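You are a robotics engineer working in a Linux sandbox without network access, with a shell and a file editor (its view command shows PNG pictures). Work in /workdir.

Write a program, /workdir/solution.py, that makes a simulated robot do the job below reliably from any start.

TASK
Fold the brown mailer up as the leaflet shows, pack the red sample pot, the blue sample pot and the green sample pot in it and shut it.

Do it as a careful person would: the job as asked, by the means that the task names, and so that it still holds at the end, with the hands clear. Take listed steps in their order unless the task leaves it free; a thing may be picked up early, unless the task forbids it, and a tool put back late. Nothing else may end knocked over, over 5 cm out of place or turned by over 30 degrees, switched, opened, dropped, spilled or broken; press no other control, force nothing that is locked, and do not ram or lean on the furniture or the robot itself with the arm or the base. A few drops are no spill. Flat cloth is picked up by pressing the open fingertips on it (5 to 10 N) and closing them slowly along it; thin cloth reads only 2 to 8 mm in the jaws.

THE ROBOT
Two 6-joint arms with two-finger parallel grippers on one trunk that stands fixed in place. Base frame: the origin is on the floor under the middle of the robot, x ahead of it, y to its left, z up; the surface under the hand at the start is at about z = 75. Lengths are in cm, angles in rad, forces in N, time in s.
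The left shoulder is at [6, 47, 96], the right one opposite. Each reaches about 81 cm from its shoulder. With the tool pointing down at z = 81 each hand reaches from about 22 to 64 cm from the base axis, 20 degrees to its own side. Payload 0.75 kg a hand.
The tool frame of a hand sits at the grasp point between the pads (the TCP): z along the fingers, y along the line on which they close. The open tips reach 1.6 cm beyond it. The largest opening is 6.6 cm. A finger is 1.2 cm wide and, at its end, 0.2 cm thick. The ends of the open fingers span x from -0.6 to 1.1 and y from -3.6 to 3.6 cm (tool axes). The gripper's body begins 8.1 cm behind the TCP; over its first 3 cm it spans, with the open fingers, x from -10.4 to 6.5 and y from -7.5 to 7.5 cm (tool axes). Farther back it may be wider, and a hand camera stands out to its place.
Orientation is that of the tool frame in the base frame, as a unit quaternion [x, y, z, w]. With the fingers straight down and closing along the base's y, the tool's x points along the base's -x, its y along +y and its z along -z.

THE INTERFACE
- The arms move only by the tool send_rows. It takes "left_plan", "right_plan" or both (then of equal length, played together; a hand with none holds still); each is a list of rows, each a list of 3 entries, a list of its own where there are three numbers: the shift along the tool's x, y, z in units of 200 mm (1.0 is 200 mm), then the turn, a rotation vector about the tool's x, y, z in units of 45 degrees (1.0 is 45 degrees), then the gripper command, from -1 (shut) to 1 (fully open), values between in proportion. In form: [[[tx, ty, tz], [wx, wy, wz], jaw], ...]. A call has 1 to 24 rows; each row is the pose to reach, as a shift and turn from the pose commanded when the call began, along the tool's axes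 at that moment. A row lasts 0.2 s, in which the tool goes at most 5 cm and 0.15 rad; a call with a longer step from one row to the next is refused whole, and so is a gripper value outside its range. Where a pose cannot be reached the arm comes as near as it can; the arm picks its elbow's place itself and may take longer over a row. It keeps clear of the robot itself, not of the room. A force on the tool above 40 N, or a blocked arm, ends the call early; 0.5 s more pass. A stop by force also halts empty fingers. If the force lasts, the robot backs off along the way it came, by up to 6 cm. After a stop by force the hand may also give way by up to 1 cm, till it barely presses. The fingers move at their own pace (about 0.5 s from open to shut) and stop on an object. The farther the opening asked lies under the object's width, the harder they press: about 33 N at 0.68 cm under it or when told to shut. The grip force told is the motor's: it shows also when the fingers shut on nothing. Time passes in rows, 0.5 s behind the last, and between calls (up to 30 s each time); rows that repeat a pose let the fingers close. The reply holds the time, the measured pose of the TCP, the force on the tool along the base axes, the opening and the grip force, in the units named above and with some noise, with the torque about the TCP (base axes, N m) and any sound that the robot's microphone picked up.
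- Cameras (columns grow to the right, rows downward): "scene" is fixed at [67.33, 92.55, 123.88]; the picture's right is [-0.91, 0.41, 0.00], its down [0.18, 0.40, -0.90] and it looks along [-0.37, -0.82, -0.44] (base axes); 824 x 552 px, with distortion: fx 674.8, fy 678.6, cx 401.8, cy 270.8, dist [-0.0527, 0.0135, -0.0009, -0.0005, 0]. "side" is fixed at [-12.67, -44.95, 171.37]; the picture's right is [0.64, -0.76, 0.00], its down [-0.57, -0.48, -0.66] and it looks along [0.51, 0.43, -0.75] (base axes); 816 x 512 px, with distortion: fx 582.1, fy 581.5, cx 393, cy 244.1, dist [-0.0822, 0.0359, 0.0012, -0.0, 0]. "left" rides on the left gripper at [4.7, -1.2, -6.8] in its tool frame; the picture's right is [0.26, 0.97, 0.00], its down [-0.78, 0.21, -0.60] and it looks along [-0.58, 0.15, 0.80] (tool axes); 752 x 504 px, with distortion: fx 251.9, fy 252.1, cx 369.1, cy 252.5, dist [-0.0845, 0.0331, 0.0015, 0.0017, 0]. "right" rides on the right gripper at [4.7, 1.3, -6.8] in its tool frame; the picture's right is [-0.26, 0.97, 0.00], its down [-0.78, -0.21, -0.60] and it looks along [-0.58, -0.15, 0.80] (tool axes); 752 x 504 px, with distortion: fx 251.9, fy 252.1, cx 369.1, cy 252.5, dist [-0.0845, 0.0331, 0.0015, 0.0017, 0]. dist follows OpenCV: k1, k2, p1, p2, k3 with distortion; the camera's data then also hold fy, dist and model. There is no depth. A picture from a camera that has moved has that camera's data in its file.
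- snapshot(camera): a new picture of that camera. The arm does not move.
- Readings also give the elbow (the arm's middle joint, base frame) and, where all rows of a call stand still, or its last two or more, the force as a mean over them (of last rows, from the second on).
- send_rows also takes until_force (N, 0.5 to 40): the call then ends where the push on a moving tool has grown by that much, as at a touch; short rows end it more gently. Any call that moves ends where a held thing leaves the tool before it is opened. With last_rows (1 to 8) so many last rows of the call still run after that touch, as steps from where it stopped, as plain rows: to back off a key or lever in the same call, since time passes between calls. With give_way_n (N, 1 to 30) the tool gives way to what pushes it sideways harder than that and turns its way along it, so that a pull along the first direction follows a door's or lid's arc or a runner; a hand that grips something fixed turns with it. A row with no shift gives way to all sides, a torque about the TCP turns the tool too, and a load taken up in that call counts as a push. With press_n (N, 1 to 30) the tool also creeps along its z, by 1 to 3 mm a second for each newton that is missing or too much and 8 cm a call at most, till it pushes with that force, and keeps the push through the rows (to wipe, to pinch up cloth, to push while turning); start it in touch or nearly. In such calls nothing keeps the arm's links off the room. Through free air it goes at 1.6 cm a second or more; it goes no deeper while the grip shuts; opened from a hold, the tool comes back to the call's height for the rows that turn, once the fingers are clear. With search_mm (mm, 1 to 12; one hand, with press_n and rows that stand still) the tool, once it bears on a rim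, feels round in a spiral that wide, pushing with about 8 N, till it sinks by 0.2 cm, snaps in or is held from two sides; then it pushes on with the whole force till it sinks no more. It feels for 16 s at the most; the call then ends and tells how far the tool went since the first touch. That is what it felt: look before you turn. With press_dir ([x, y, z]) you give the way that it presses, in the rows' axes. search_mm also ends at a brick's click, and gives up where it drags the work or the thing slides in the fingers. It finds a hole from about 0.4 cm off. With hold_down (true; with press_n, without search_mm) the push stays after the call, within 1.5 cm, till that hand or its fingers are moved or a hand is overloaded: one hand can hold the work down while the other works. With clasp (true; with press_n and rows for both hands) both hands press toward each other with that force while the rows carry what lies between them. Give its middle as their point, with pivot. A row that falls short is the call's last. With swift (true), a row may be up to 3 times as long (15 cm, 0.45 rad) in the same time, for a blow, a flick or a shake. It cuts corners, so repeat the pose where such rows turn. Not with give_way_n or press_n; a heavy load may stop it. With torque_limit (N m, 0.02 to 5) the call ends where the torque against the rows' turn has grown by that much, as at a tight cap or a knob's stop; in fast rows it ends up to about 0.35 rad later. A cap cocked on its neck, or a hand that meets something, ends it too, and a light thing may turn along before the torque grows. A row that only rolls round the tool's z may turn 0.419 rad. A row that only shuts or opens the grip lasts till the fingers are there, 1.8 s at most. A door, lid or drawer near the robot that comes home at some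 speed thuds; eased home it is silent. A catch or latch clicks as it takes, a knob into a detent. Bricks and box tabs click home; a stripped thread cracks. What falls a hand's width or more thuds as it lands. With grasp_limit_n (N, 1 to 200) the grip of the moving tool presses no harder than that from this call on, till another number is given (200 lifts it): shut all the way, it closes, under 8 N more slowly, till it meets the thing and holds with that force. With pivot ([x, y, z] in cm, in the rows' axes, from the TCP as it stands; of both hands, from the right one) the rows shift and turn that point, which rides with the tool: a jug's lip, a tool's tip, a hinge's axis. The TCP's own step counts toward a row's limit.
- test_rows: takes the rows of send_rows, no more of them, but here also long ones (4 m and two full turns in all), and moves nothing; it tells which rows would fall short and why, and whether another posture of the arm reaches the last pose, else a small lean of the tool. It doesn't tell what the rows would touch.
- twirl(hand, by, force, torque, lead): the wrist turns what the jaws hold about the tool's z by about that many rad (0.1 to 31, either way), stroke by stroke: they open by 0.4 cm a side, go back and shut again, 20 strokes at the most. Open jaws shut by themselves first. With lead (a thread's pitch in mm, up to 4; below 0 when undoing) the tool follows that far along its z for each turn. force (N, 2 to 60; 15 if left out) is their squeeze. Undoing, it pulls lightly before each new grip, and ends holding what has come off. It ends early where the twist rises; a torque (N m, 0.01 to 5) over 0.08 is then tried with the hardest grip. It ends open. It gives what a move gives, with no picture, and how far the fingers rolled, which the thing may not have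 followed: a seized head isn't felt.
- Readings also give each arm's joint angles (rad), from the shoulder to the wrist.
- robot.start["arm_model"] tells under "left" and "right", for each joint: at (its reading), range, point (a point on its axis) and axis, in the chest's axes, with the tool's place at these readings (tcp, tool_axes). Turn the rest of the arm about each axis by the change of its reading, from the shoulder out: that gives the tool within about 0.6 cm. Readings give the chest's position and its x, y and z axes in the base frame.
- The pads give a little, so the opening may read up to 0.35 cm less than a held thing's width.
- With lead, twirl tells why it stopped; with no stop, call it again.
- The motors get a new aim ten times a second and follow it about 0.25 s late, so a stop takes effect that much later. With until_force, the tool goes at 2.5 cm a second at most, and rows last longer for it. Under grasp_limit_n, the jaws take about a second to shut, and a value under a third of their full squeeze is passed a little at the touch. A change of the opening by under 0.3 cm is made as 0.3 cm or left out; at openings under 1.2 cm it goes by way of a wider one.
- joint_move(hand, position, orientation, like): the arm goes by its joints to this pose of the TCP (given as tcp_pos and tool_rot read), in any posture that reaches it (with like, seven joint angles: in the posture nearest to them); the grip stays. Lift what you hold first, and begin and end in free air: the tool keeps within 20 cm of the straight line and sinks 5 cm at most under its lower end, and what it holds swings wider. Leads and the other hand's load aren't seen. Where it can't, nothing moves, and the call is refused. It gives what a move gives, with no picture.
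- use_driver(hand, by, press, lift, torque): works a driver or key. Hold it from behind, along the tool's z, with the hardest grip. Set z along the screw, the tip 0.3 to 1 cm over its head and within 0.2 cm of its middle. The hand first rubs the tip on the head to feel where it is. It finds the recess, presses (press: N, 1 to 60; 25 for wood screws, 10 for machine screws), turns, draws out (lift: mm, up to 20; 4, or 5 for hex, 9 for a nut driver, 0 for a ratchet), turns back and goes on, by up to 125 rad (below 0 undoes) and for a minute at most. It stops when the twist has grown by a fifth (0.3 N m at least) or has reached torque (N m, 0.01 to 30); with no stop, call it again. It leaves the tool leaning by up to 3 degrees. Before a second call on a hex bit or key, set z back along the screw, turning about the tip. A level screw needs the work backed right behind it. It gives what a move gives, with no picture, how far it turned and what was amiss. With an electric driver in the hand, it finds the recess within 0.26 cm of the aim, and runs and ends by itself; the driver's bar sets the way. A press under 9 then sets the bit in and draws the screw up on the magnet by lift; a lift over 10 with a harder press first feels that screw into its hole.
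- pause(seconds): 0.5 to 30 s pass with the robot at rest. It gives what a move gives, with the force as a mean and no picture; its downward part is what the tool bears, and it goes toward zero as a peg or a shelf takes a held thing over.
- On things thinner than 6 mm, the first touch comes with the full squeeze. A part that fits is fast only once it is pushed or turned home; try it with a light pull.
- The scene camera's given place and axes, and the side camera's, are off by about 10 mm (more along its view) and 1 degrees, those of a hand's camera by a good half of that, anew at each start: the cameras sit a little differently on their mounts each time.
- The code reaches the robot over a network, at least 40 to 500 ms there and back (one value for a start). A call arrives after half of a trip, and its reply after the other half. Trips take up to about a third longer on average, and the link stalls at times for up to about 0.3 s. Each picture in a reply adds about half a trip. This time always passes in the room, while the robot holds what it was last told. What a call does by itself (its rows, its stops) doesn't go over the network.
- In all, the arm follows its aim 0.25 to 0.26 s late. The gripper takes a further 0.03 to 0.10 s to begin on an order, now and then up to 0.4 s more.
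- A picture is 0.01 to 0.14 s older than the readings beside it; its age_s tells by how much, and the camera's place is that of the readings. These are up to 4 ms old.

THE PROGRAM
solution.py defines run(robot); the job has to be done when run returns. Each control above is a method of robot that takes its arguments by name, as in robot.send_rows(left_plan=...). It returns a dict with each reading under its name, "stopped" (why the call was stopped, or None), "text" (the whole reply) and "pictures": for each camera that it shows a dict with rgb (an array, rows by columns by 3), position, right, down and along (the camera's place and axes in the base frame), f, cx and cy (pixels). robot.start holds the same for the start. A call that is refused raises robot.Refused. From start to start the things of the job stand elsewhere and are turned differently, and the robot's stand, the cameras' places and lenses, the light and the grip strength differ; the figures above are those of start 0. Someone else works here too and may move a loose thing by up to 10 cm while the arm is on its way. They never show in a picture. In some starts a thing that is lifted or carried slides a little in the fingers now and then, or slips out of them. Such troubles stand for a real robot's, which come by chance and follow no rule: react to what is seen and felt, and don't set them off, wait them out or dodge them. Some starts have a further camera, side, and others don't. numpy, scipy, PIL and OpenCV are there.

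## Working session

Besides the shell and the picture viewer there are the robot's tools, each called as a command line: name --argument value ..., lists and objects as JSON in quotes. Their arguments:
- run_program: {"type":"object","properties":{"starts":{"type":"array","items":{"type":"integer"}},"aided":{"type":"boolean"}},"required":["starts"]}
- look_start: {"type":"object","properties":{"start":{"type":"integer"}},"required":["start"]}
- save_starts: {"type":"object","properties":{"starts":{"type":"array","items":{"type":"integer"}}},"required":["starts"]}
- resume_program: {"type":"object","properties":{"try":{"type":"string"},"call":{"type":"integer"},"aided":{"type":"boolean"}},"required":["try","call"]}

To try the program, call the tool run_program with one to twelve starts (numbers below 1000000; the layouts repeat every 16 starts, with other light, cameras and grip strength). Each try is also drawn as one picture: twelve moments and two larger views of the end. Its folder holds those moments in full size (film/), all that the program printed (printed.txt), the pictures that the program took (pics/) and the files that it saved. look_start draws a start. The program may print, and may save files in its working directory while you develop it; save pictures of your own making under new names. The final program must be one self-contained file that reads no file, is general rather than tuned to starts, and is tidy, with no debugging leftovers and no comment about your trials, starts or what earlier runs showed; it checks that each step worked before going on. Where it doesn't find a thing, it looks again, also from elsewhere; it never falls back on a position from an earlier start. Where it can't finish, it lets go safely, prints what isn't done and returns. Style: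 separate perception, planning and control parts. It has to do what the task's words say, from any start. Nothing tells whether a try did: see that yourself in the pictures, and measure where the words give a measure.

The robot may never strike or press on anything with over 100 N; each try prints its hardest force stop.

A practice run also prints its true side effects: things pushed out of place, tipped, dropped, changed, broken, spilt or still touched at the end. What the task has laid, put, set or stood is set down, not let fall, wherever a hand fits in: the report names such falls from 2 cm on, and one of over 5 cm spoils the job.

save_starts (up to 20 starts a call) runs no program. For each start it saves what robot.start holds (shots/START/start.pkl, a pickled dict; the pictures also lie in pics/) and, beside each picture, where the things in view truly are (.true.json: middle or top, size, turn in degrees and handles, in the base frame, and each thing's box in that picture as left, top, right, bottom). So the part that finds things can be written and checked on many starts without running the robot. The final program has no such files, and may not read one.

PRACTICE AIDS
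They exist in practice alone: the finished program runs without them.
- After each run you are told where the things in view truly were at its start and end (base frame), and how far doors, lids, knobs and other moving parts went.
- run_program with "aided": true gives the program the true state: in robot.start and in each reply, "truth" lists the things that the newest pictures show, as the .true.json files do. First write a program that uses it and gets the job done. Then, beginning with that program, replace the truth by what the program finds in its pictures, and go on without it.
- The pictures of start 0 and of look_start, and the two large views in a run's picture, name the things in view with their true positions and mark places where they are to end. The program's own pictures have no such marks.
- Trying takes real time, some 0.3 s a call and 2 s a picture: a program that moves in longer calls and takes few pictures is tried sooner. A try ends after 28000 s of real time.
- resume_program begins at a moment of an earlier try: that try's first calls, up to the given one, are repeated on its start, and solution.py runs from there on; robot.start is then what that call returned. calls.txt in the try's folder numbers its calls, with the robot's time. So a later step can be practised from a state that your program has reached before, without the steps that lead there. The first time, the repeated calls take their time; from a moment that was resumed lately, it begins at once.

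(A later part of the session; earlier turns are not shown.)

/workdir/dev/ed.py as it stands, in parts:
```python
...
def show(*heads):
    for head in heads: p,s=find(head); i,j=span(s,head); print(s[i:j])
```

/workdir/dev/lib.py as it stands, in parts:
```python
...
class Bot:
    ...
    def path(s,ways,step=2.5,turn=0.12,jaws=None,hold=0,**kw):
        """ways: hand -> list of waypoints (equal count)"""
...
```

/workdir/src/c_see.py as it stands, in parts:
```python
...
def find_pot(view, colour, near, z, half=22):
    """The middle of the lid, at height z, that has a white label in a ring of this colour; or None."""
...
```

```bash
cd /workdir && cat dev/tr2.py dev/lg.sh; cat dev/harness.py; grep -n "shut the lid" runs/077_start*/log.txt | head -20
```

```text
"""tr2.py RUN from to keys : compact trace"""
import sys,re
run,a,b=sys.argv[1],int(sys.argv[2]),int(sys.argv[3]); keys=sys.argv[4].split(',') if len(sys.argv)>4 else None; every=int(sys.argv[5]) if len(sys.argv)>5 else 1
for l in open(f'/workdir/runs/{run}/trace.txt'):
    n=int(l.split()[0])
    if a<=n<=b and (n-a)%every==0:
        head,tail=l.rstrip().split('|'); w=head.split(); name=w[1].split('<')[0][:7] if len(w[1])>1 else '-'
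        head=head[head.index('[')-2:]; head=head.replace('-0.0','0').replace('0.0','0').replace('-0 ','0 ').replace(' p[0 0 0]','')
        A=dict(re.findall(r'(\w+)=(-?\d+)',tail)); pos=tail.split(' t')[0].replace(', ',' ').replace('.0 ',' ')+' t'+(re.search(r' t(\d+)',tail) or [0,'?'])[1]
        print(n,name,head.strip(),'|'+pos,*(A.get(k,'0') for k in keys or A))
# lg.sh RUN_startS from-step [to-step]
grep -v "settle\|grip F\|^   TRUE\|PRESS\|pinched" runs/$1/log.txt | sed -n "/step$2 done/,/step${3:-99} done/p" | sed -e 's/m=.*| TRUE/T/' -e 's/, 75\.[0-9]\]/]/' -e 's/ (the readings.*//' -e 's/stopped in //' | cut -c1-${W:-170}
"""runs stages of the job with logging; saves a state after each for resuming"""
import sys,traceback
sys.path.insert(0,'/workdir/dev')
from dv import *
import job
TRUE={'front':'front wall','back':'back wall','lid':'lid','tuck':'tuck flap'}
for w in HANDS: TRUE.update({w+' back ear':w+' back ear',w+' front ear':w+' front ear',w+' wing':w+' lid wing',w+' outer':w+' outer wall',w+' top':w+' wall top',w+' inner':w+' inner wall'})
def short(k): return ''.join(x[0] for x in k.split()) if ' ' in k else k
def angs(A): return ' '.join(f'{short(k)}={v:.0f}' for k,v in A.items() if abs(v)>1.4)
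class Spy:
    def __init__(s,robot): s.r=robot; s.start=robot.start; s.Refused=robot.Refused; s.n=0; s.truth={}; s.t=0
    def __getattr__(s,name):
        def f(**kw):
            try: r=getattr(s.r,name)(**kw)
            except s.Refused as e:
                print('  REFUSED',name,str(e)[:80],*( [kw['hand'],G['job'].hands[kw['hand']].readings(),np.array(kw['like'])[JOINTS],'other',G['job'].hands[kw['hand']].other().readings()] if name=='joint_move' else [])); raise
            s.n+=1; s.t=r.get('time_s',s.t)
            if s.t>G.get('tmax',1e9)+250 and not G.get('over'): G['over']=True; raise TimeoutError
            for t in r.get('truth') or []:
                o=s.truth.get(t['name'])
                if o and 'centre' in t and 'centre' in o and 'mailer' not in t['name'] and np.linalg.norm(np.subtract(t['centre'],o['centre']))>1.0 and not G.get('carrying'): print(f"  [{s.n}] MOVED",t['name'],o['centre'],t['centre'])
            for t in r.get('truth') or []: s.truth[t['name'].replace('brown mailer ','')]=t; t['n']=s.n
            if 'press_n' in kw and G.get('presstext',0)<2: G['presstext']=G.get('presstext',0)+1; print('  PRESS',r['text'][:600].replace('\n',' | '))
            if name!='snapshot':
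                extra=[l for l in r['text'].split('\n') if l and not l.startswith(('left_','right_','chest','time_s','left joints','right joints','stopped','stops so far'))]
                if extra or r['stopped']: print(f'  [{s.n}] {name}',r['stopped'],[e[:150] for e in extra])
            return r
        return f
G=dict(pic=0,verbose=False)
def tru():
    s=G['spy']; t=s.truth.get('brown mailer')
    if not t: return ''
    return f"TRUE {t['centre']} {t['yaw']+90} tilt{t['tilt']} "+angs({k:s.truth[v]['now'] for k,v in TRUE.items() if v in s.truth and 'now' in s.truth[v]})
def save(v,m,cam=None,tag=''):
    G['pic']+=1; cv2.imwrite(f"o{G['pic']:03d}.jpg",cv2.putText(draw(v,m,cam),f"{G['pic']} {tag}",(5,20),0,0.7,(255,255,0),2)[...,::-1])
def say(hand,tag=''):
    j=G['job']; M=j.mailer.place; R=M[:3,:3].T
    print(f"  [{G['spy'].n}] {tag} {hand.name[0]} tip",apply(inverse(M),hand.tip()[:3,3]).round(1),'err',(R@hand.error()).round(1),'felt',(R@hand.felt()).round(0),'w',hand.width())
def snap(*cams):
    j=G['job']
    for c in cams:
        v=j.view(j.hands[c]) if c in HANDS else j.link.view(c); save(v,j.mailer,tag=c)
    print('  ',tru())
def wrap(owner,name,after):
    f=getattr(owner,name)
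    def g(*a,**k):
        r=f(*a,**k)
        try: after(r,*a,**k)
        except Exception as e: print('  HOOK',name,repr(e)[:150])
        return r
    setattr(owner,name,g)
def after_fit(f,views,guess,*a,**k):
    if sys._getframe(2).f_code.co_name not in ('find_blank','mailer_stays','locate_camera') and not G.get('allfits'): return
    if k.get('camera_slack') is LOOSE_CAMERA:
        if f.match<=0.96 or f.edges<=110: print(f'  poor shot {f.match:.2f} {f.edges}'); save(views[0],f.mailer,f.cameras[0],'shot')
        return
    for v,c in zip(views,f.cameras): save(v,f.mailer,c)
    pickle.dump((views,guess,a,k),open(f"fit{G['pic']:03d}.pkl",'wb')) if G.get('keep') else None
    print(f"  [{G['spy'].n}] fit#{G['pic']} m={f.match:.2f} e={f.edges}",xyh(f.mailer.place).round(1),angs(f.mailer.angles),'|',tru())
def after_look(f,view,*a):
    save(view,f.mailer,f.cameras[0]); pickle.dump((view,a),open(f"look{G['pic']:03d}.pkl",'wb')) if G.get('keep') else None
    print(f"  [{G['spy'].n}] look#{G['pic']} m={f.match:.2f} e={f.edges}",xyh(f.mailer.place).round(1),'z%.1f'%(f.mailer.place[2,3]+0.15),'tilt',tilt(f.mailer.place),angs(f.mailer.angles),'|',tru())
def instrument():
    wrap(job,'fit_mailer',after_fit)
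    wrap(job,'recognise',after_look)
    wrap(job,'find_cooler',lambda r,*a: print('  cooler',None if r is None else xyh(r)))
    wrap(job,'fit_offsets',lambda r,*a: print('  offsets',*[np.degrees(o).round(1) for o in r[0].values()],xyh(r[1]),'misfit %.1f'%r[2].max(),'|',tru()))
    wrap(job.Room,'choose_place',lambda r,*a,**k: print('  place',xyh(r[0])))
    wrap(job.Hand,'follow',lambda r,h,*a,**k: say(h,sys._getframe(2).f_code.co_name[:9]) if G['verbose'] else None)
    wrap(job.Hand,'grip',lambda r,h: say(h,'grip F=%.0f'%h.read('grip_force')))
def go(robot,stages,state=None,verbose=False,keep=False):
    sys.stdout=open('log.txt','w',buffering=1); spy=G['spy']=Spy(robot); G['verbose']=verbose; G['keep']=keep; instrument()
    if state:
        j,spy.n,spy.truth=pickle.load(open(state,'rb')); j.link.robot=spy; j.link.reply=robot.start
    else: j=Job(spy)
    G['job']=j
    for i,st in enumerate(stages):
        t0=time.process_time()
        try: exec(st,dict(globals(),j=j,L=j.left,R=j.right)) if isinstance(st,str) else st(j)
        except Exception as e:
            tb=traceback.extract_tb(e.__traceback__); print('FAILED',st,repr(e),[f'{t.name}:{t.lineno}' for t in tb[2:]])
            j.link.robot=None; pickle.dump((j,spy.n,spy.truth),open('fail.pkl','wb')); j.link.robot=spy
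            try: snap('scene')
            except Exception: pass
            return
        j.link.wait(0.5); j.link.robot=None; rep=j.link.reply; pickle.dump((j,spy.n,spy.truth),open(f's{spy.n}.pkl','wb')); j.link.robot=spy
        print(f'== {st if isinstance(st,str) else st.__name__} done: call {spy.n} t={spy.t:.0f} cpu={time.process_time()-t0:.0f}')
def tilt(T): return np.degrees(np.arcsin([T[2,0],T[2,1]])).round(1)
def hs(h): print('   hand rot err',np.degrees(G['job'].mailer.place[:3,:3].T@difference(h.way.pose,h.tip())[3:]).round(1),'fit tilt',tilt(G['job'].mailer.place),'z %.1f'%G['job'].mailer.place[2,3],'w',h.width(),h.read('grip_force'))
def steps(first=0,last=99,tries=1):
    """the job's steps as stages"""
    def stage(i):
        def f(j):
            name,step=j.steps()[i]
            if tries==1: step()
            elif not j.attempt(step,tries): raise Trouble('gave up')
        f.__name__=f'step{i}'; return f
    return [stage(i) for i in range(first,min(last+1,15))]
wrap(job.Job,'leave_flap',lambda r,*a: None) if 0 else None
def before(owner,name,f0):
    f=getattr(owner,name)
    def g(*a,**k):
        try: f0(*a,**k)
        except TimeoutError: raise
        except Exception as e: print('  HOOK',name,repr(e)[:150])
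        return f(*a,**k)
    setattr(owner,name,g)
def peek(j,h,*a):
    if G['verbose']: hs(h); snap('scene')
before(job.Job,'let_go',peek)
before(job.Hand,'let_up',lambda h: peek(None,h))
def watch(hand,ways,cams,every=2,**k):
    """follows a path in pieces, with pictures"""
    for i in range(0,len(ways),every): hand.follow(ways[i:i+every],**k); say(hand,f'w{i}'); snap(*cams)
_leave=job.Job.leave_flap
def leave_flap(h,ways):
    say(h,'pinched F=%.1f'%h.read('grip_force')); snap(h.name) if G['verbose'] else None
    _leave(h,ways)
job.Job.leave_flap=staticmethod(leave_flap)
def lock_test(j,side):
    h=j.hand_on(side); snap(h.name); say(h,'before')
    h.squeeze(8); say(h,'sq F=%.1f'%h.read('grip_force')); snap(h.name)
    for f in (8,14,20,26):
        h.change(push=-f*UP,rest=3); say(h,f'push{f} F=%.1f'%h.read('grip_force')); snap(h.name)
    h.squeeze(200); say(h,'full F=%.1f'%h.read('grip_force')); snap(h.name)
    h.change(push=np.zeros(3)); j.let_go(h); j.look_from(side)
def tail(side):
    def f(j):
        j.roll_strip(side); assert j.mailer.rolled(side); j.room.mailer=j.mailer.folded(strip_shape(side,90,270))
        if not j.latched(side): j.press_strip(side); snap(j.hand_on(side).name)
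    f.__name__=f'tail{side}'; return f
def loud(j): G['verbose']=True
def calm(j): G['verbose']=False
def log(h,tag):
    say(h,tag+' F=%.1f %s'%(h.read('grip_force'),h.read('contact_force'))); j=G['job']; save(j.view(h),j.mailer,tag=tag); T=G['spy'].truth
    print('       ',[T[k]['now'] for k in ('back wall',h.name+' back ear',h.name+' outer wall',h.name+' wall top',h.name+' inner wall')])
_change=job.Hand.change
def change(h,*a,**k):
    if sys._getframe(1).f_code.co_name=='settle': open('settle.txt','a').write(repr((G['spy'].n,h.name,h.q.tolist(),(h.q-h.joints()).tolist(),h.drift.tolist(),h.motors.tolist(),h.readings().tolist()))+'\n')
    _change(h,*a,**k)
job.Hand.change=change
_settle=job.Hand.settle
def settle(h,tol=0.15):
    e0=h.error(); n=G['spy'].n; v=G['verbose']; G['verbose']=False; _settle(h,tol); G['verbose']=v; who=sys._getframe(1).f_code.co_name
    open('settle.txt','a').write(repr((-G['spy'].n,h.name,h.q.tolist(),(h.q-h.joints()).tolist(),h.drift.tolist(),h.motors.tolist(),h.readings().tolist()))+'\n')
    if np.linalg.norm(h.error())>0.4: print(f'  [{n}] settle {who} {e0.round(1)} -> {h.error().round(1)} in {G["spy"].n-n}')
job.Hand.settle=settle
def on_trouble(j):
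    e=sys.exc_info()[1]; spy=G['spy']
    if e is None: return
    print(f'  !! [{spy.n}] t={spy.t:.0f}','>'.join(t.name for t in traceback.extract_tb(e.__traceback__)[1:]))
    j.link.robot=None; pickle.dump((j,spy.n,spy.truth),open(f't{spy.n}.pkl','wb')); j.link.robot=spy
    if j.mailer is not None: snap('scene')
    if spy.t>G.get('tmax',1e9): raise TimeoutError
before(job.Job,'clear_hands',on_trouble)
def limit(t):
    def tmax(j): G['tmax']=t
    return tmax
def brief():
    s=G['spy']; t=s.truth.get('brown mailer')
    return '' if not t else f"{t['centre'][:2]} {t['yaw']+90} t{t['tilt']} "+angs({k:s.truth[v]['now'] for k,v in TRUE.items() if v in s.truth and 'now' in s.truth[v]})
def trace(r,link,control,**k):
    j=G.get('job')
    if j is None or j.mailer is None or control=='joint_move': return
    names=[]; f=sys._getframe(2)
    while f and len(names)<2:
        if f.f_code.co_filename.endswith('job.py') and f.f_code.co_name not in('follow','change','shift','play','wait'): names.append(f.f_code.co_name)
        f=f.f_back
    M=j.mailer.place; R=M[:3,:3].T; s=''
    for h in j.hands.values():
        if h.name+'_plan' in k: G['last']=h.name
    h=j.hands[G.get('last','left')]; v=lambda x,n=1: ' '.join(f'{a:.{n}f}' for a in x)
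    open('trace.txt','a').write(f"{G['spy'].n} {'<'.join(names)} {h.name[0]} [{v(apply(inverse(M),h.tip()[:3,3]))}] e[{v(R@h.error())}] p[{v(R@h.way.push,0)}] w{h.width():.2f} F{h.read('grip_force'):.0f} f[{v(h.read('contact_force'),0)}] | {brief()}\n")
wrap(job.Link,'call',trace)
def true_angles():
    s=G['spy']; return {k:s.truth[v]['now'] for k,v in TRUE.items() if v in s.truth and 'now' in s.truth[v]}
def cheat(j): j.room.mailer=j.mailer.folded(true_angles())

def fixing(j):
    """gross errors of a look are told and put right"""
    rec=job.recognise
    def recognise(view,guesses,hinges,freedom):
        f=rec(view,guesses,hinges,freedom); s=G['spy']; A=f.mailer.angles
        T={k:s.truth[v]['now'] for k,v in TRUE.items() if v in s.truth and 'now' in s.truth[v] and s.truth[v]['n']==s.n}
        bad={k:(round(A[k]),v) for k,v in T.items() if k in hinges and abs(A[k]-v)>(9 if k in('front','back') else 18) and not k.endswith(('top','inner'))}
        for w in HANDS:
            if w+' top' in hinges and w+' top' in T and w+' inner' in T and abs(A[w+' top']+A[w+' inner']-T[w+' top']-T[w+' inner'])>22:
                bad|={k:(round(A[k]),T[k]) for k in (w+' top',w+' inner')}
        if bad and f.match>0.95: print('  WRONG',bad); f=f._replace(mailer=f.mailer.folded({k:v for k,(_,v) in bad.items()}))
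        return f
    job.recognise=recognise
def watching(j):
    """a picture at every other station of the back ears and the rolls"""
    fo=job.Hand.follow
    def follow(h,*a,**k):
        fo(h,*a,**k); f=sys._getframe(1)
        try:
            if f.f_code.co_name=='insist':
                G['st']=G.get('st',0)+1; up=f.f_back; top=up.f_back
                if G['st']%2 and (up.f_code.co_name=='roll_strip' or top.f_code.co_name=='push_ear' and top.f_locals['end']>0 and h.name=='right'): h.link.robot.snapshot(camera=h.name)
        except Exception as e: print('  HOOK watching',repr(e)[:150])
    job.Hand.follow=follow

_put=job.Job.put_pot
def put_pot(j,*a):
    G['carrying']=True
    try: _put(j,*a)
    finally: G['carrying']=False
job.Job.put_pot=put_pot
```

```bash
cd /workdir && python3 -c "
import sys; sys.path.insert(0,'dev')
from ed import *
show('def find_cooler','def recognise','def find_pot(','def fit_mailer','def search_mailer')
"; grep -n "TAPS\|STANDING\|HELD" src/a_base.py src/b_model.py src/c_see.py
```

```text
def find_cooler(view):
    """The frame of a water cooler near by, midway between its red and blue taps with x into it; or None."""
    rgb, grid = top_view(view, (55, 48), TAPS_HEIGHT, 25, 0.25)
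    taps = []
    for colour in ("red", "blue"):
        tint = cv2.GaussianBlur(np.float32(colourfulness(rgb, colour) > 0.15), (0, 0), 6)
        if tint.max() < 0.25:
            return None
        taps.append(grid.reshape(-1, 3)[tint.argmax()])
    across = taps[0] - taps[1]
    return pose(rot_z(np.arctan2(-across[0], across[1])), np.mean(taps, 0)) if 8 < np.linalg.norm(across) < 12 else None

def recognise(view, guesses, hinges, freedom):
    """The best fit from any of the guesses; where none is good, it is sought farther off and with looser creases."""
    def refined(guess, hinges):
        fit = fit_mailer([view], guess, hinges, freedom)
        unsure = [name for name, doubt in hinges.items() if doubt > 10 or name not in END_NAMES.values()]
        scanned = scan_creases(view, fit.mailer, fit.cameras[0], unsure)
        again = fit_mailer([view], scanned, dict.fromkeys(hinges, 2), freedom, reaches=(8, 5, 3, 3))
        return again if again.match > fit.match - 0.005 else fit

    def best(fits):
        return max(fits, key=lambda fit: fit.match + 0.0005 * edge_support(view, fit.mailer, fit.cameras[0], PANELS)
                   + 0.002 * (fit is fits[0]))
    fit = best([refined(guess, hinges) for guess in guesses])
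    if fit.match < 0.985 and fit.mailer.angles["back"] > 50:
        guesses = [*guesses, *(fit.mailer.folded({"back": angle}) for angle in (66, 77, 88))]
        fit = best([fit, *(refined(guess, hinges) for guess in guesses[-3:])])
    if fit.match < 0.97:
        moved = [search_mailer(view, guess, span=14, turn=40, step=1.25) for guess in guesses]
        fit = best([fit, *(refined(guess, hinges) for guess in moved)])
    if fit.match < 0.97:
        loose = {name: 8 for name in PANELS if name in ("front", "lid", "tuck") or name.endswith(("ear", "wing"))}
        fit = best([fit, refined(fit.mailer, loose | hinges)])
    return fit

def find_pot(view, colour, near, z, half=22):
    """The middle of the lid, at height z, that has a white label in a ring of this colour; or None."""
    step = 0.1
    rgb, grid = top_view(view, near, z, half, step)
    tint = np.minimum(cv2.GaussianBlur(colourfulness(rgb, colour), (0, 0), 1), 0.3)
    ring = [np.roll(tint, np.round(np.multiply(cos_sin(a), 1.62 / step)).astype(int), (0, 1)) for a in range(0, 360, 24)]
    paleness = cv2.GaussianBlur(rgb.min(2) / (rgb.max(2) + 15), (0, 0), 0.5 / step)
    score = np.sort(ring, 0)[2:8].mean(0) * (paleness > 0.65) * (cv2.GaussianBlur(rgb.min(2), (0, 0), 5) > 0.4 * view.white)
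    if score.max() < 0.08:
        return None
    centre = grid.reshape(-1, 3)[score.argmax()]
    ways = at_height(np.transpose(cos_sin(np.arange(0, 360, 10))), 0)
    radii = np.arange(0.7, 1.9, 0.03)
    for _ in range(3):
        white = sample(view.rgb.min(2), view.project(centre + radii[None, :, None] * ways[:, None]))
        edge = radii[4:-4][np.argmax(white[:, :-8] - white[:, 8:], 1)]
        circle = least_squares(lambda x: edge - x[2] - ways[:, :2] @ x[:2], [0, 0, 1.3], loss="cauchy", f_scale=0.06).x
        centre = centre + [*circle[:2], 0]
    return centre if 1.0 < circle[2] < 1.7 else None

def fit_mailer(views, guess, hinges=None, freedom=STANDING, camera_slack=KNOWN_CAMERA,
               reaches=(25, 20, 12, 8, 5, 3, 3)):
    """Fits the model's outline to the pictures; hinges maps the free creases to how unsure they are."""
    hinges = hinges or {}
    mailer, cameras, own = guess, [view.camera for view in views], 6 + len(hinges)
    sigmas = np.r_[freedom, list(hinges.values()), np.tile(camera_slack, len(views))]
    for reach in reaches:
        jacobians, errors, hits = [], [], 0
        for i, (view, camera) in enumerate(zip(views, cameras)):
            index, points, pixels, normals = outline(view, mailer, camera)
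            error, found = card_edges(view, pixels, normals, reach)
            rate = view.pixel_rate(points, normals, camera)
            J = np.zeros((len(points), len(sigmas)))
            J[:, :6] = np.c_[rate, np.cross(points - mailer.place[:3, 3], rate)]
            for k, name in enumerate(hinges):
                frame, panel = mailer.frames[name], PANELS[name]
                swing = np.cross(frame[:3, :3] @ panel.axis, points - apply(frame, panel.hinge))
                J[:, 6 + k] = np.radians((rate * swing).sum(1)) * RIM_CARRIERS[name][index]
            J[:, own + 6 * i:own + 6 * i + 6] = -np.c_[rate, np.cross(points - camera[:3, 3], rate)]
            jacobians.append(J[found])
            errors.append(error[found])
            hits += np.sum(found & (np.abs(error) < 1.5))
        prior = np.r_[difference(mailer.place, guess.place), [mailer.angles[n] - guess.angles[n] for n in hinges],
                      np.ravel([difference(camera, view.camera) for camera, view in zip(cameras, views)])]
        step, information = robust_step(np.vstack(jacobians), np.concatenate(errors), prior, sigmas, reach)
        mailer = Mailer(nudged(mailer.place, step[:6]),
                        mailer.angles | {name: np.clip(mailer.angles[name] + step[6 + k], *crease_range(name))
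                                         for k, name in enumerate(hinges)})
        cameras = [nudged(camera, change) for camera, change in zip(cameras, step[own:].reshape(-1, 6))]
    spread = np.sqrt(np.diag(np.linalg.inv(information)))
    match = min(agreement(view, mailer, camera) for view, camera in zip(views, cameras))
    return Fit(mailer, cameras, match, hits, dict(zip(hinges, spread[6:])) | {"place": spread[:3].max()})

def search_mailer(view, guess, span, turn, step):
    """Slides and turns the model over the table till it covers the most brown."""
    evidence = cv2.GaussianBlur(view.card.astype(np.float32) - view.bare, (0, 0), 2)
    points = guess.points(rims=False)[::3] - guess.place[:3, 3]
    steps = np.arange(-span, span + 0.01, step)
    centres = guess.place[:3, 3] + at_height(np.stack(np.meshgrid(steps, steps), -1).reshape(-1, 2), 0)
    best = (-np.inf, None)
    for angle in np.arange(-turn, turn + 0.01, 4 * step):
        R = rot_z(np.radians(angle))
        scores = sample(evidence, view.project(centres[:, None] + points @ R.T)).mean(1)
        if scores.max() > best[0]:
            best = (scores.max(), pose(R @ guess.place[:3, :3], centres[scores.argmax()]))
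    return guess.placed(best[1])

src/b_model.py:13:TAPS_HEIGHT, TAPS_BEHIND_EDGE = TABLE + 20, 51.3
src/c_see.py:204:STANDING = sigmas_of([5, 5, 0.02], [0.1, 0.1, 15])
src/c_see.py:205:HELD = sigmas_of([1, 1, 0.5], 3)
src/c_see.py:211:def fit_mailer(views, guess, hinges=None, freedom=STANDING, camera_slack=KNOWN_CAMERA,
src/c_see.py:451:    rgb, grid = top_view(view, (55, 48), TAPS_HEIGHT, 25, 0.25)
```

```bash
cd /workdir && for s in 101 83 98 94 93 95 103 107; do echo "== $s"; grep -n "shut" runs/077_start$s/trace.txt | head -1 | cut -d' ' -f1; a=$(grep " shut\|<shut" runs/077_start$s/trace.txt | head -1 | cut -d' ' -f1); python3 dev/tr2.py 077_start$s $a $((a+22)) back,front,lid,tuck,lw,rw | head -24; done 2>&1 | cut -c1-150
```

```text
== 101
559:781
781 reach l [4.4 0 16.8] e[-0.1 0 0.1] w6.60 F0 f[9 -1 -2] | [37.3 17.0] 8.0 t0 90 90 0 74 103 104
782 shut l [-0.1 0.3 13.5] e[-5.3 -0.3 -7.8] p[0 0 -8] w3.51 F5 f[3 -3 6] | [37.4 16.9] 8.0 t0 91 90 32 115 103 103
783 shut l [-0.9 0.2 12.6] e[-4.5 -0.2 -6.8] p[0 0 -8] w3.46 F1 f[-1 1 1] | [38.1 16.9] 8.0 t0 91 90 42 108 103 103
784 shut r [-15.1 -35.0 26.5] e[0.3 0.1 -0.6] w6.60 F0 f[2 1 -1] | [38.1 16.9] 8.0 t0 91 90 42 108 103 103
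785 shut l [-5.9 -0.5 6.2] e[0.4 0.5 -0.5] p[0 0 -8] w6.21 F0 f[-1 -2 8] | [37.3 16.3] 9.0 t0 91 91 85 64 103 103
786 shut l [-5.8 -0.4 6.1] e[0.4 0.4 -0.3] p[0 0 -8] w6.24 F0 f[-1 -1 8] | [37.4 16.4] 9.0 t0 91 91 86 55 103 103
787 let_up l [-6.2 -0.6 6.3] e[0.4 0.2 -0.2] p[0 0 -8] w6.24 F0 f[1 2 -2] | [37.3 16.4] 9.0 t0 91 91 85 62 103 103
788 let_up l [-5.5 -1.0 7.1] e[-0.3 0.6 -1.0] w6.21 F0 f[0 2 -3] | [37.3 16.4] 9.0 t0 91 91 80 64 103 103
789 let_up l [-5.7 -0.9 11.9] e[-0.1 0.5 -0.8] w6.21 F0 f[-1 1 -4] | [37.2 16.4] 9.0 t0 91 91 54 64 103 103
790 travel l [-5.7 -0.9 12.1] e[-0.1 0.5 -1.0] w6.60 F0 f[-1 1 -4] | [37.2 16.4] 9.0 t0 91 91 54 64 103 103
793 view_fr l [1.4 17.6 17.2] e[-0.1 -0.1 -0.1] w6.60 F0 f[1 -1 3] | [37.2 16.4] 9.0 t0 91 91 54 64 103 103
798 view_fr l [-5.8 8.9 27.1] e[0.1 -0.1 -0.1] w6.60 F0 f[-3 3 -2] | [37.2 16.4] 9.0 t0 91 91 54 64 103 103
801 reach l [-3.8 -0.2 11.4] e[-0.1 0.2 0] w6.60 F0 f[1 -1 3] | [37.2 16.4] 9.0 t0 91 91 54 64 103 103
802 settle l [-3.8 -0.2 11.3] e[0 0.2 0.1] w6.60 F0 f[1 -1 3] | [37.2 16.4] 9.0 t0 91 91 54 64 103 103
803 settle l [-3.9 -0.1 11.3] e[0.1 0.1 0.1] w6.60 F0 f[5 -4 -1] | [37.2 16.4] 9.0 t0 91 91 54 64 103 103
== 83
571:796
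796 reach l [4.2 0.1 16.5] e[0 -0.1 0.3] w6.60 F0 f[11 -4 -2] | [37.6 15.4] 1.0 t0 91 90 0 72 103 104
797 settle l [4.2 0.1 16.5] e[0 -0.1 0.3] w6.60 F0 f[10 -3 -2] | [37.6 15.4] 1.0 t0 91 90 0 72 103 104
798 settle l [4.2 -0.1 16.9] e[0 0.1 -0.1] w6.60 F0 f[12 -4 -2] | [37.6 15.4] 1.0 t0 91 90 0 72 103 104
799 shut l [-0.2 0.4 13.6] e[-5.2 -0.4 -7.8] p[0 0 -8] w3.52 F5 f[4 -2 5] | [37.7 15.3] 2.0 t0 91 90 31 115 103 103
800 shut l [-2.2 0.2 11.5] e[-3.3 -0.2 -5.7] p[0 0 -8] w3.29 F2 f[-1 1 1] | [38 15.2] 2.0 t0 91 90 50 111 103 103
801 shut r [-11.9 -35.2 26.6] e[0.2 0.2 -0.6] w6.59 F0 f[2 3 1] | [38 15.2] 2.0 t0 91 90 50 111 103 103
802 shut l [-5.9 -0.3 6.4] e[0.4 0.3 -0.6] p[0 0 -8] w6.19 F1 f[1 -2 5] | [37.3 15.0] 3.0 t0 91 89 84 95 103 103
803 shut l [-5.9 0 6.1] e[0.5 0 -0.3] p[0 0 -8] w6.20 F0 f[-1 -2 3] | [37.3 15.1] 3.0 t0 91 89 86 93 103 103
804 let_up l [-6.3 -0.2 6.3] e[0.4 0.1 -0.2] p[0 0 -8] w6.18 F0 f[3 -7 -3] | [37.3 15.1] 3.0 t0 91 89 87 93 103 103
805 let_up l [-5.6 -0.5 7.1] e[-0.3 0.4 -1.0] w6.18 F0 f[-1 1 -5] | [37.3 15.1] 3.0 t0 91 89 87 93 103 103
806 let_up l [-5.8 -0.2 12.1] e[-0.1 0.1 -1.0] w6.18 F0 f[-1 0 -5] | [37.3 15.1] 3.0 t0 91 89 87 93 103 103
807 travel l [-5.8 -0.2 12.2] e[-0.1 0.2 -1.1] w6.58 F0 f[-1 1 -5] | [37.3 15.1] 3.0 t0 91 89 87 93 103 103
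810 view_fr l [0.9 18.9 17.0] e[0 -0.1 -0.1] w6.58 F0 f[1 0 2] | [37.3 15.1] 3.0 t0 91 89 87 93 103 103
813 - l [-8.6 31.5 24.3] e[0 -0.1 -0.4] w6.58 F0 f[6 0 0] | [37.3 15.1] 3.0 t0 91 89 87 93 103 103
== 98
600:818
818 reach l [4.3 0 16.6] e[-0.2 0 0.2] w6.59 F0 f[11 -4 -3] | [35.8 16.1] -2.0 t0 90 90 0 73 103 104
819 settle l [4.3 0 16.6] e[-0.1 0 0.2] w6.59 F0 f[9 -4 -2] | [35.8 16.1] -2.0 t0 90 90 0 73 103 104
820 settle l [4.2 0 16.8] e[0 0 0] w6.59 F0 f[9 -3 -2] | [35.8 16.1] -2.0 t0 90 90 0 73 103 104
821 shut l [-0.4 0.5 13.6] e[-5.1 -0.5 -7.8] p[0 0 -8] w3.51 F1 f[-1 0 1] | [36.6 16.0] -2.0 t0 91 90 35 109 103 103
822 shut r [-8.0 -36.4 26.7] e[0.1 -0.2 -0.7] w6.57 F0 f[2 1 -2] | [36.6 16.0] -2.0 t0 91 90 35 109 103 103
823 shut l [-5.8 -0.1 7.3] e[0.3 0.1 -1.5] p[0 0 -8] w6.22 F0 f[0 -2 5] | [35.7 15.7] -1.0 t0 91 90 78 100 103 103
824 shut l [-5.8 0 6.2] e[0.3 0 -0.4] p[0 0 -8] w6.22 F0 f[1 -3 6] | [35.8 15.8] -1.0 t0 91 89 86 94 103 103
825 shut l [-5.9 0.2 5.9] e[0.5 -0.2 -0.2] p[0 0 -8] w6.24 F0 f[0 -1 3] | [35.7 15.8] -1.0 t0 91 89 88 92 103 103
826 let_up l [-6.4 0.5 6.0] e[0.5 -0.2 -0.1] p[0 0 -8] w6.22 F0 f[3 -7 -2] | [35.7 15.9] -1.0 t0 91 89 88 92 103 103
827 let_up l [-5.8 0 6.8] e[-0.1 0.2 -0.8] w6.22 F0 f[0 2 -5] | [35.7 15.9] -1.0 t0 91 89 88 92 103 103
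828 let_up l [-5.8 0.2 11.7] e[-0.1 0 -0.8] w6.22 F0 f[-1 1 -4] | [35.7 15.9] -1.0 t0 91 89 88 92 103 103
829 travel l [-5.8 0.2 11.8] e[-0.1 0 -0.9] w6.59 F0 f[0 0 1] | [35.7 15.9] -1.0 t0 91 89 88 92 103 103
832 view_fr l [-4.2 17.5 11.8] e[-0.2 -0.1 0] w6.59 F0 f[3 0 2] | [35.7 15.9] -1.0 t0 91 89 88 92 103 103
835 - l [-9.9 30.1 24.4] e[0.2 -0.1 -0.4] w6.59 F0 f[0 0 -4] | [35.7 15.9] -1.0 t0 91 89 88 92 103 103
== 94
592:827
827 reach l [4.2 0 16.4] e[0 0 0.4] w6.59 F0 f[9 -2 -2] | [36 15.8] 1.0 t0 91 90 0 74 103 104
828 settle l [4.2 0 16.5] e[0 0 0.3] w6.59 F0 f[9 -2 -2] | [36 15.8] 1.0 t0 91 90 0 74 103 104
829 settle l [4.1 -0.1 16.7] e[0.1 0.1 0.1] w6.59 F0 f[6 -2 -2] | [36 15.8] 1.0 t0 91 90 0 74 103 104
830 settle l [4.1 0 16.7] e[0 0 0] w6.59 F0 f[6 -2 -3] | [36 15.8] 1.0 t0 91 90 0 74 103 104
831 shut l [0 0.3 13.7] e[-5.5 -0.3 -7.9] p[0 0 -8] w3.51 F1 f[4 -2 5] | [36.4 15.8] 2.0 t0 91 90 30 115 103 103
832 shut l [-5.9 -0.1 6.8] e[0.5 0.1 -1.0] p[0 0 -8] w6.20 F0 f[0 -1 5] | [35.6 15.6] 2.0 t0 91 90 80 98 103 103
833 shut l [-5.9 0 5.6] e[0.5 0 0.2] p[0 0 -8] w6.20 F0 f[2 -2 5] | [35.6 15.7] 2.0 t0 91 89 89 91 103 103
834 shut l [-6.0 0.3 5.3] e[0.6 -0.3 0.5] p[0 0 -8] w6.20 F0 f[0 -1 2] | [35.5 15.9] 2.0 t0 91 89 91 89 103 103
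835 let_up l [-6.1 0.3 5.3] e[0.1 0 0] p[0 0 -8] w6.32 F3 f[3 0 8] | [35.5 15.9] 2.0 t0 91 89 91 88 103 103
836 let_up l [-5.9 0.1 5.7] e[-0.1 0.1 -0.4] w6.20 F0 f[0 2 -4] | [35.5 15.9] 2.0 t0 91 89 91 88 103 103
837 let_up l [-5.9 0.1 10.7] e[-0.1 0.1 -0.4] w6.20 F0 f[0 1 -5] | [35.5 15.9] 2.0 t0 91 89 91 88 103 103
838 travel l [-6.0 0 10.8] e[0 0.2 -0.5] w6.59 F0 f[1 -2 -3] | [35.5 15.9] 2.0 t0 91 89 91 88 103 103
841 view_fr l [2.0 17.2 17.5] e[-0.1 0 -0.3] w6.59 F0 f[6 1 -1] | [35.5 15.9] 2.0 t0 91 89 91 88 103 103
844 - l [-7.5 30.2 24.5] e[0 0 -0.4] w6.59 F0 f[5 1 3] | [35.5 15.9] 2.0 t0 91 89 91 88 103 103
== 93
578:806
806 reach l [4.2 0 16.6] e[0.1 0 0.3] w6.59 F0 f[9 -2 -2] | [37.2 15.7] 2.0 t0 91 90 0 72 103 104
807 settle l [4.2 0 16.6] e[0.1 0 0.3] w6.59 F0 f[9 -3 -2] | [37.2 15.7] 2.0 t0 91 90 0 72 103 104
808 settle l [4.2 0.1 16.6] e[0.1 -0.1 0.2] w6.59 F0 f[5 -1 -3] | [37.2 15.7] 2.0 t0 91 90 0 72 103 104
809 settle l [4.3 0 16.9] e[0 0 -0.1] w6.59 F0 f[0 0 -3] | [37.2 15.7] 2.0 t0 91 90 0 72 103 104
810 shut l [-0.2 0.3 13.8] e[-5.3 -0.3 -8.0] p[0 0 -8] w3.49 F2 f[3 -2 5] | [37.4 15.6] 3.0 t0 91 90 30 115 103 103
811 shut l [-6.0 -0.3 6.9] e[0.6 0.3 -1.1] p[0 0 -8] w6.23 F0 f[1 -3 5] | [36.7 15.3] 4.0 t0 91 90 80 98 103 103
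812 shut l [-6.0 -0.1 5.6] e[0.6 0.1 0.1] p[0 0 -8] w6.23 F0 f[0 -3 6] | [36.7 15.3] 4.0 t0 91 89 89 91 103 103
813 shut l [-6.0 0.2 5.4] e[0.6 -0.2 0.4] p[0 0 -8] w6.23 F1 f[0 -1 4] | [36.7 15.5] 4.0 t0 91 89 91 88 103 103
814 let_up l [-6.1 0.2 5.4] e[0.1 0 0] p[0 0 -8] w6.34 F4 f[4 -2 10] | [36.7 15.5] 4.0 t0 91 89 91 88 103 103
815 let_up l [-5.9 0.1 5.7] e[-0.2 0.1 -0.3] w6.23 F0 f[0 -1 -3] | [36.7 15.5] 4.0 t0 91 89 91 88 103 103
816 let_up l [-6.0 0.2 10.7] e[0 0 -0.3] w6.23 F0 f[0 1 -5] | [36.7 15.5] 4.0 t0 91 89 91 88 103 103
817 travel l [-6.1 0.1 10.8] e[0 0.1 -0.4] w6.59 F0 f[-1 0 -4] | [36.7 15.5] 4.0 t0 91 89 91 88 103 103
820 view_fr l [1.5 18.6 17.5] e[0 -0.2 -0.1] w6.59 F0 f[0 0 1] | [36.7 15.5] 4.0 t0 91 89 91 88 103 103
823 - l [-7.0 30.8 24.3] e[0.2 0 -0.3] w6.59 F0 f[4 0 -1] | [36.7 15.5] 4.0 t0 91 89 91 88 103 103
== 95
638:884
884 reach l [4.5 0 16.6] e[-0.1 0 0.3] w6.55 F0 f[9 -2 -2] | [37.8 16.3] 0.0 t0 90 90 0 72 103 104
885 settle l [4.4 0 16.6] e[-0.1 0 0.2] w6.55 F0 f[9 -2 -2] | [37.8 16.3] 0.0 t0 90 90 0 72 103 104
886 settle l [4.3 0 16.8] e[0 0 0] w6.55 F0 f[9 -3 -2] | [37.8 16.3] 0.0 t0 90 90 0 72 103 104
887 shut l [-0.5 0.5 13.2] e[-5.0 -0.5 -7.5] p[0 0 -8] w3.35 F2 f[5 -3 3] | [38.4 16.4] 1.0 t0 91 90 36 113 103 103
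888 shut l [-6.2 0.1 6.7] e[0.8 -0.1 -0.9] p[0 0 -8] w6.19 F1 f[0 -2 4] | [37.3 16.3] 1.0 t0 91 90 82 97 103 103
889 shut l [-6.4 0.4 5.4] e[0.9 -0.4 0.4] p[0 0 -8] w6.19 F0 f[-2 -2 6] | [37.3 16.4] 1.0 t0 91 89 91 88 103 103
890 shut l [-6.3 0.4 5.3] e[0.8 -0.4 0.4] p[0 0 -8] w6.19 F0 f[0 0 9] | [37.3 16.4] 1.0 t0 91 89 91 88 103 103
891 let_up l [-6.7 0.6 5.4] e[0.4 -0.2 0] p[0 0 -8] w6.26 F2 f[7 -6 6] | [37.1 16.6] 1.0 t0 91 89 91 88 103 103
892 let_up l [-6.6 0.5 5.5] e[0.3 -0.1 -0.2] w6.19 F0 f[0 0 -4] | [37 16.6] 1.0 t0 91 89 91 88 103 103
893 let_up l [-6.6 0.7 10.4] e[0.3 -0.2 -0.1] w6.19 F0 f[0 1 -4] | [37 16.6] 1.0 t0 91 89 91 88 103 103
894 travel l [-6.7 0.6 10.5] e[0.4 -0.1 -0.1] w6.59 F0 f[0 0 -5] | [37 16.6] 1.0 t0 91 89 91 88 103 103
897 view_fr l [0.3 16.8 15.0] e[0 -0.1 -0.1] w6.59 F0 f[0 -1 2] | [37 16.6] 1.0 t0 91 89 91 88 103 103
901 - l [-9.1 29.7 24.5] e[0.1 0 -0.4] w6.59 F0 f[1 0 -3] | [37 16.6] 1.0 t0 91 89 91 88 103 103
== 103
634:878
878 reach l [4.2 -0.1 16.5] e[0 0.1 0.3] w6.60 F0 f[9 -2 -2] | [36.9 16.2] 3.0 t0 90 90 0 73 103 104
879 settle l [4.1 -0.1 16.5] e[0 0.1 0.3] w6.60 F0 f[8 -4 -3] | [36.9 16.2] 3.0 t0 90 90 0 73 103 104
880 settle l [4.2 0 16.8] e[0 0 0] w6.60 F0 f[9 -2 -2] | [36.9 16.2] 3.0 t0 90 90 0 73 103 104
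881 shut l [-0.1 0.5 13.6] e[-5.3 -0.5 -7.8] p[0 0 -8] w3.50 F2 f[4 -2 5] | [37.1 16.3] 3.0 t0 91 90 30 115 103 103
882 shut l [-5.9 0 6.8] e[0.4 0 -1.0] p[0 0 -8] w6.15 F0 f[1 -3 5] | [36.4 16.0] 4.0 t0 91 90 80 98 103 103
883 shut l [-6.0 0.3 5.5] e[0.6 -0.3 0.2] p[0 0 -8] w6.15 F1 f[0 -2 4] | [36.4 16.1] 4.0 t0 91 89 89 90 103 103
884 shut l [-6.2 0.5 5.2] e[0.7 -0.5 0.6] p[0 0 -8] w6.15 F0 f[0 -1 5] | [36.4 16.2] 4.0 t0 91 89 91 88 103 103
885 let_up l [-6.2 0.5 5.2] e[0.1 0 0] p[0 0 -8] w6.27 F4 f[6 -4 10] | [36.4 16.2] 4.0 t0 91 89 91 88 103 103
886 let_up l [-6.0 0.4 5.6] e[-0.1 0.1 -0.4] w6.15 F0 f[3 -2 -3] | [36.3 16.2] 4.0 t0 91 89 91 88 103 103
887 let_up l [-6.4 0.7 10.4] e[0.2 -0.2 -0.1] w6.15 F0 f[0 0 -4] | [36.3 16.2] 4.0 t0 91 89 91 88 103 103
888 travel l [-6.3 0.7 10.5] e[0.1 -0.2 -0.2] w6.60 F0 f[0 -1 -4] | [36.3 16.2] 4.0 t0 91 89 91 88 103 103
891 view_fr l [-4.6 16.7 12.2] e[-0.2 0 -0.1] w6.60 F0 f[3 0 3] | [36.3 16.2] 4.0 t0 91 89 91 88 103 103
894 - l [-7.8 30.9 24.3] e[0 0 -0.4] w6.60 F0 f[1 0 -3] | [36.3 16.2] 4.0 t0 91 89 91 88 103 103
== 107
606:845
845 reach l [4.2 0 16.6] e[0 0 0.2] w6.60 F0 f[9 -3 -1] | [38 15.0] -2.0 t0 91 90 0 73 103 104
846 settle l [4.2 0 16.6] e[0 0 0.2] w6.60 F0 f[10 -2 -2] | [38 15.0] -2.0 t0 91 90 0 73 103 104
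847 settle l [4.2 0 16.8] e[0 0 0] w6.60 F0 f[8 -2 -2] | [38 15.0] -2.0 t0 91 90 0 73 103 104
848 shut l [-0.3 0.5 13.5] e[-5.2 -0.5 -7.7] p[0 0 -8] w3.47 F2 f[5 -2 4] | [38.4 15.2] -2.0 t0 91 90 33 115 103 103
849 shut l [-6.0 -0.1 6.6] e[0.5 0.1 -0.9] p[0 0 -8] w6.26 F0 f[1 -2 5] | [37.5 14.8] 0.0 t0 91 90 82 97 103 103
850 shut l [-6.1 0.2 5.5] e[0.6 -0.2 0.2] p[0 0 -8] w6.26 F0 f[1 -2 4] | [37.5 15.0] 0.0 t0 91 89 90 90 103 103
851 shut l [-6.1 0.4 5.4] e[0.7 -0.4 0.4] p[0 0 -8] w6.26 F0 f[0 0 5] | [37.4 15.2] -1.0 t0 91 89 91 88 103 103
852 let_up l [-6.2 0.3 5.4] e[0.1 0 0] p[0 0 -8] w6.32 F3 f[3 -3 10] | [37.4 15.2] -1.0 t0 91 89 91 88 103 103
853 let_up l [-6.0 0.3 5.8] e[-0.1 0 -0.5] w6.22 F0 f[1 -2 -4] | [37.3 15.2] -1.0 t0 91 89 91 88 103 103
854 let_up l [-6.2 0.5 10.6] e[0.1 -0.1 -0.2] w6.22 F0 f[-1 0 -4] | [37.3 15.2] -1.0 t0 91 89 91 88 103 103
855 travel l [-6.2 0.3 10.9] e[0.1 0 -0.5] w6.60 F0 f[1 -1 -3] | [37.3 15.2] -1.0 t0 91 89 91 88 103 103
858 view_fr l [0.8 17.8 17.3] e[0 -0.1 -0.1] w6.60 F0 f[1 0 1] | [37.3 15.2] -1.0 t0 91 89 91 88 103 103
861 - l [-10.3 30.3 24.4] e[0.1 0 -0.4] w6.60 F0 f[4 1 1] | [37.3 15.2] -1.0 t0 91 89 91 88 103 103
```

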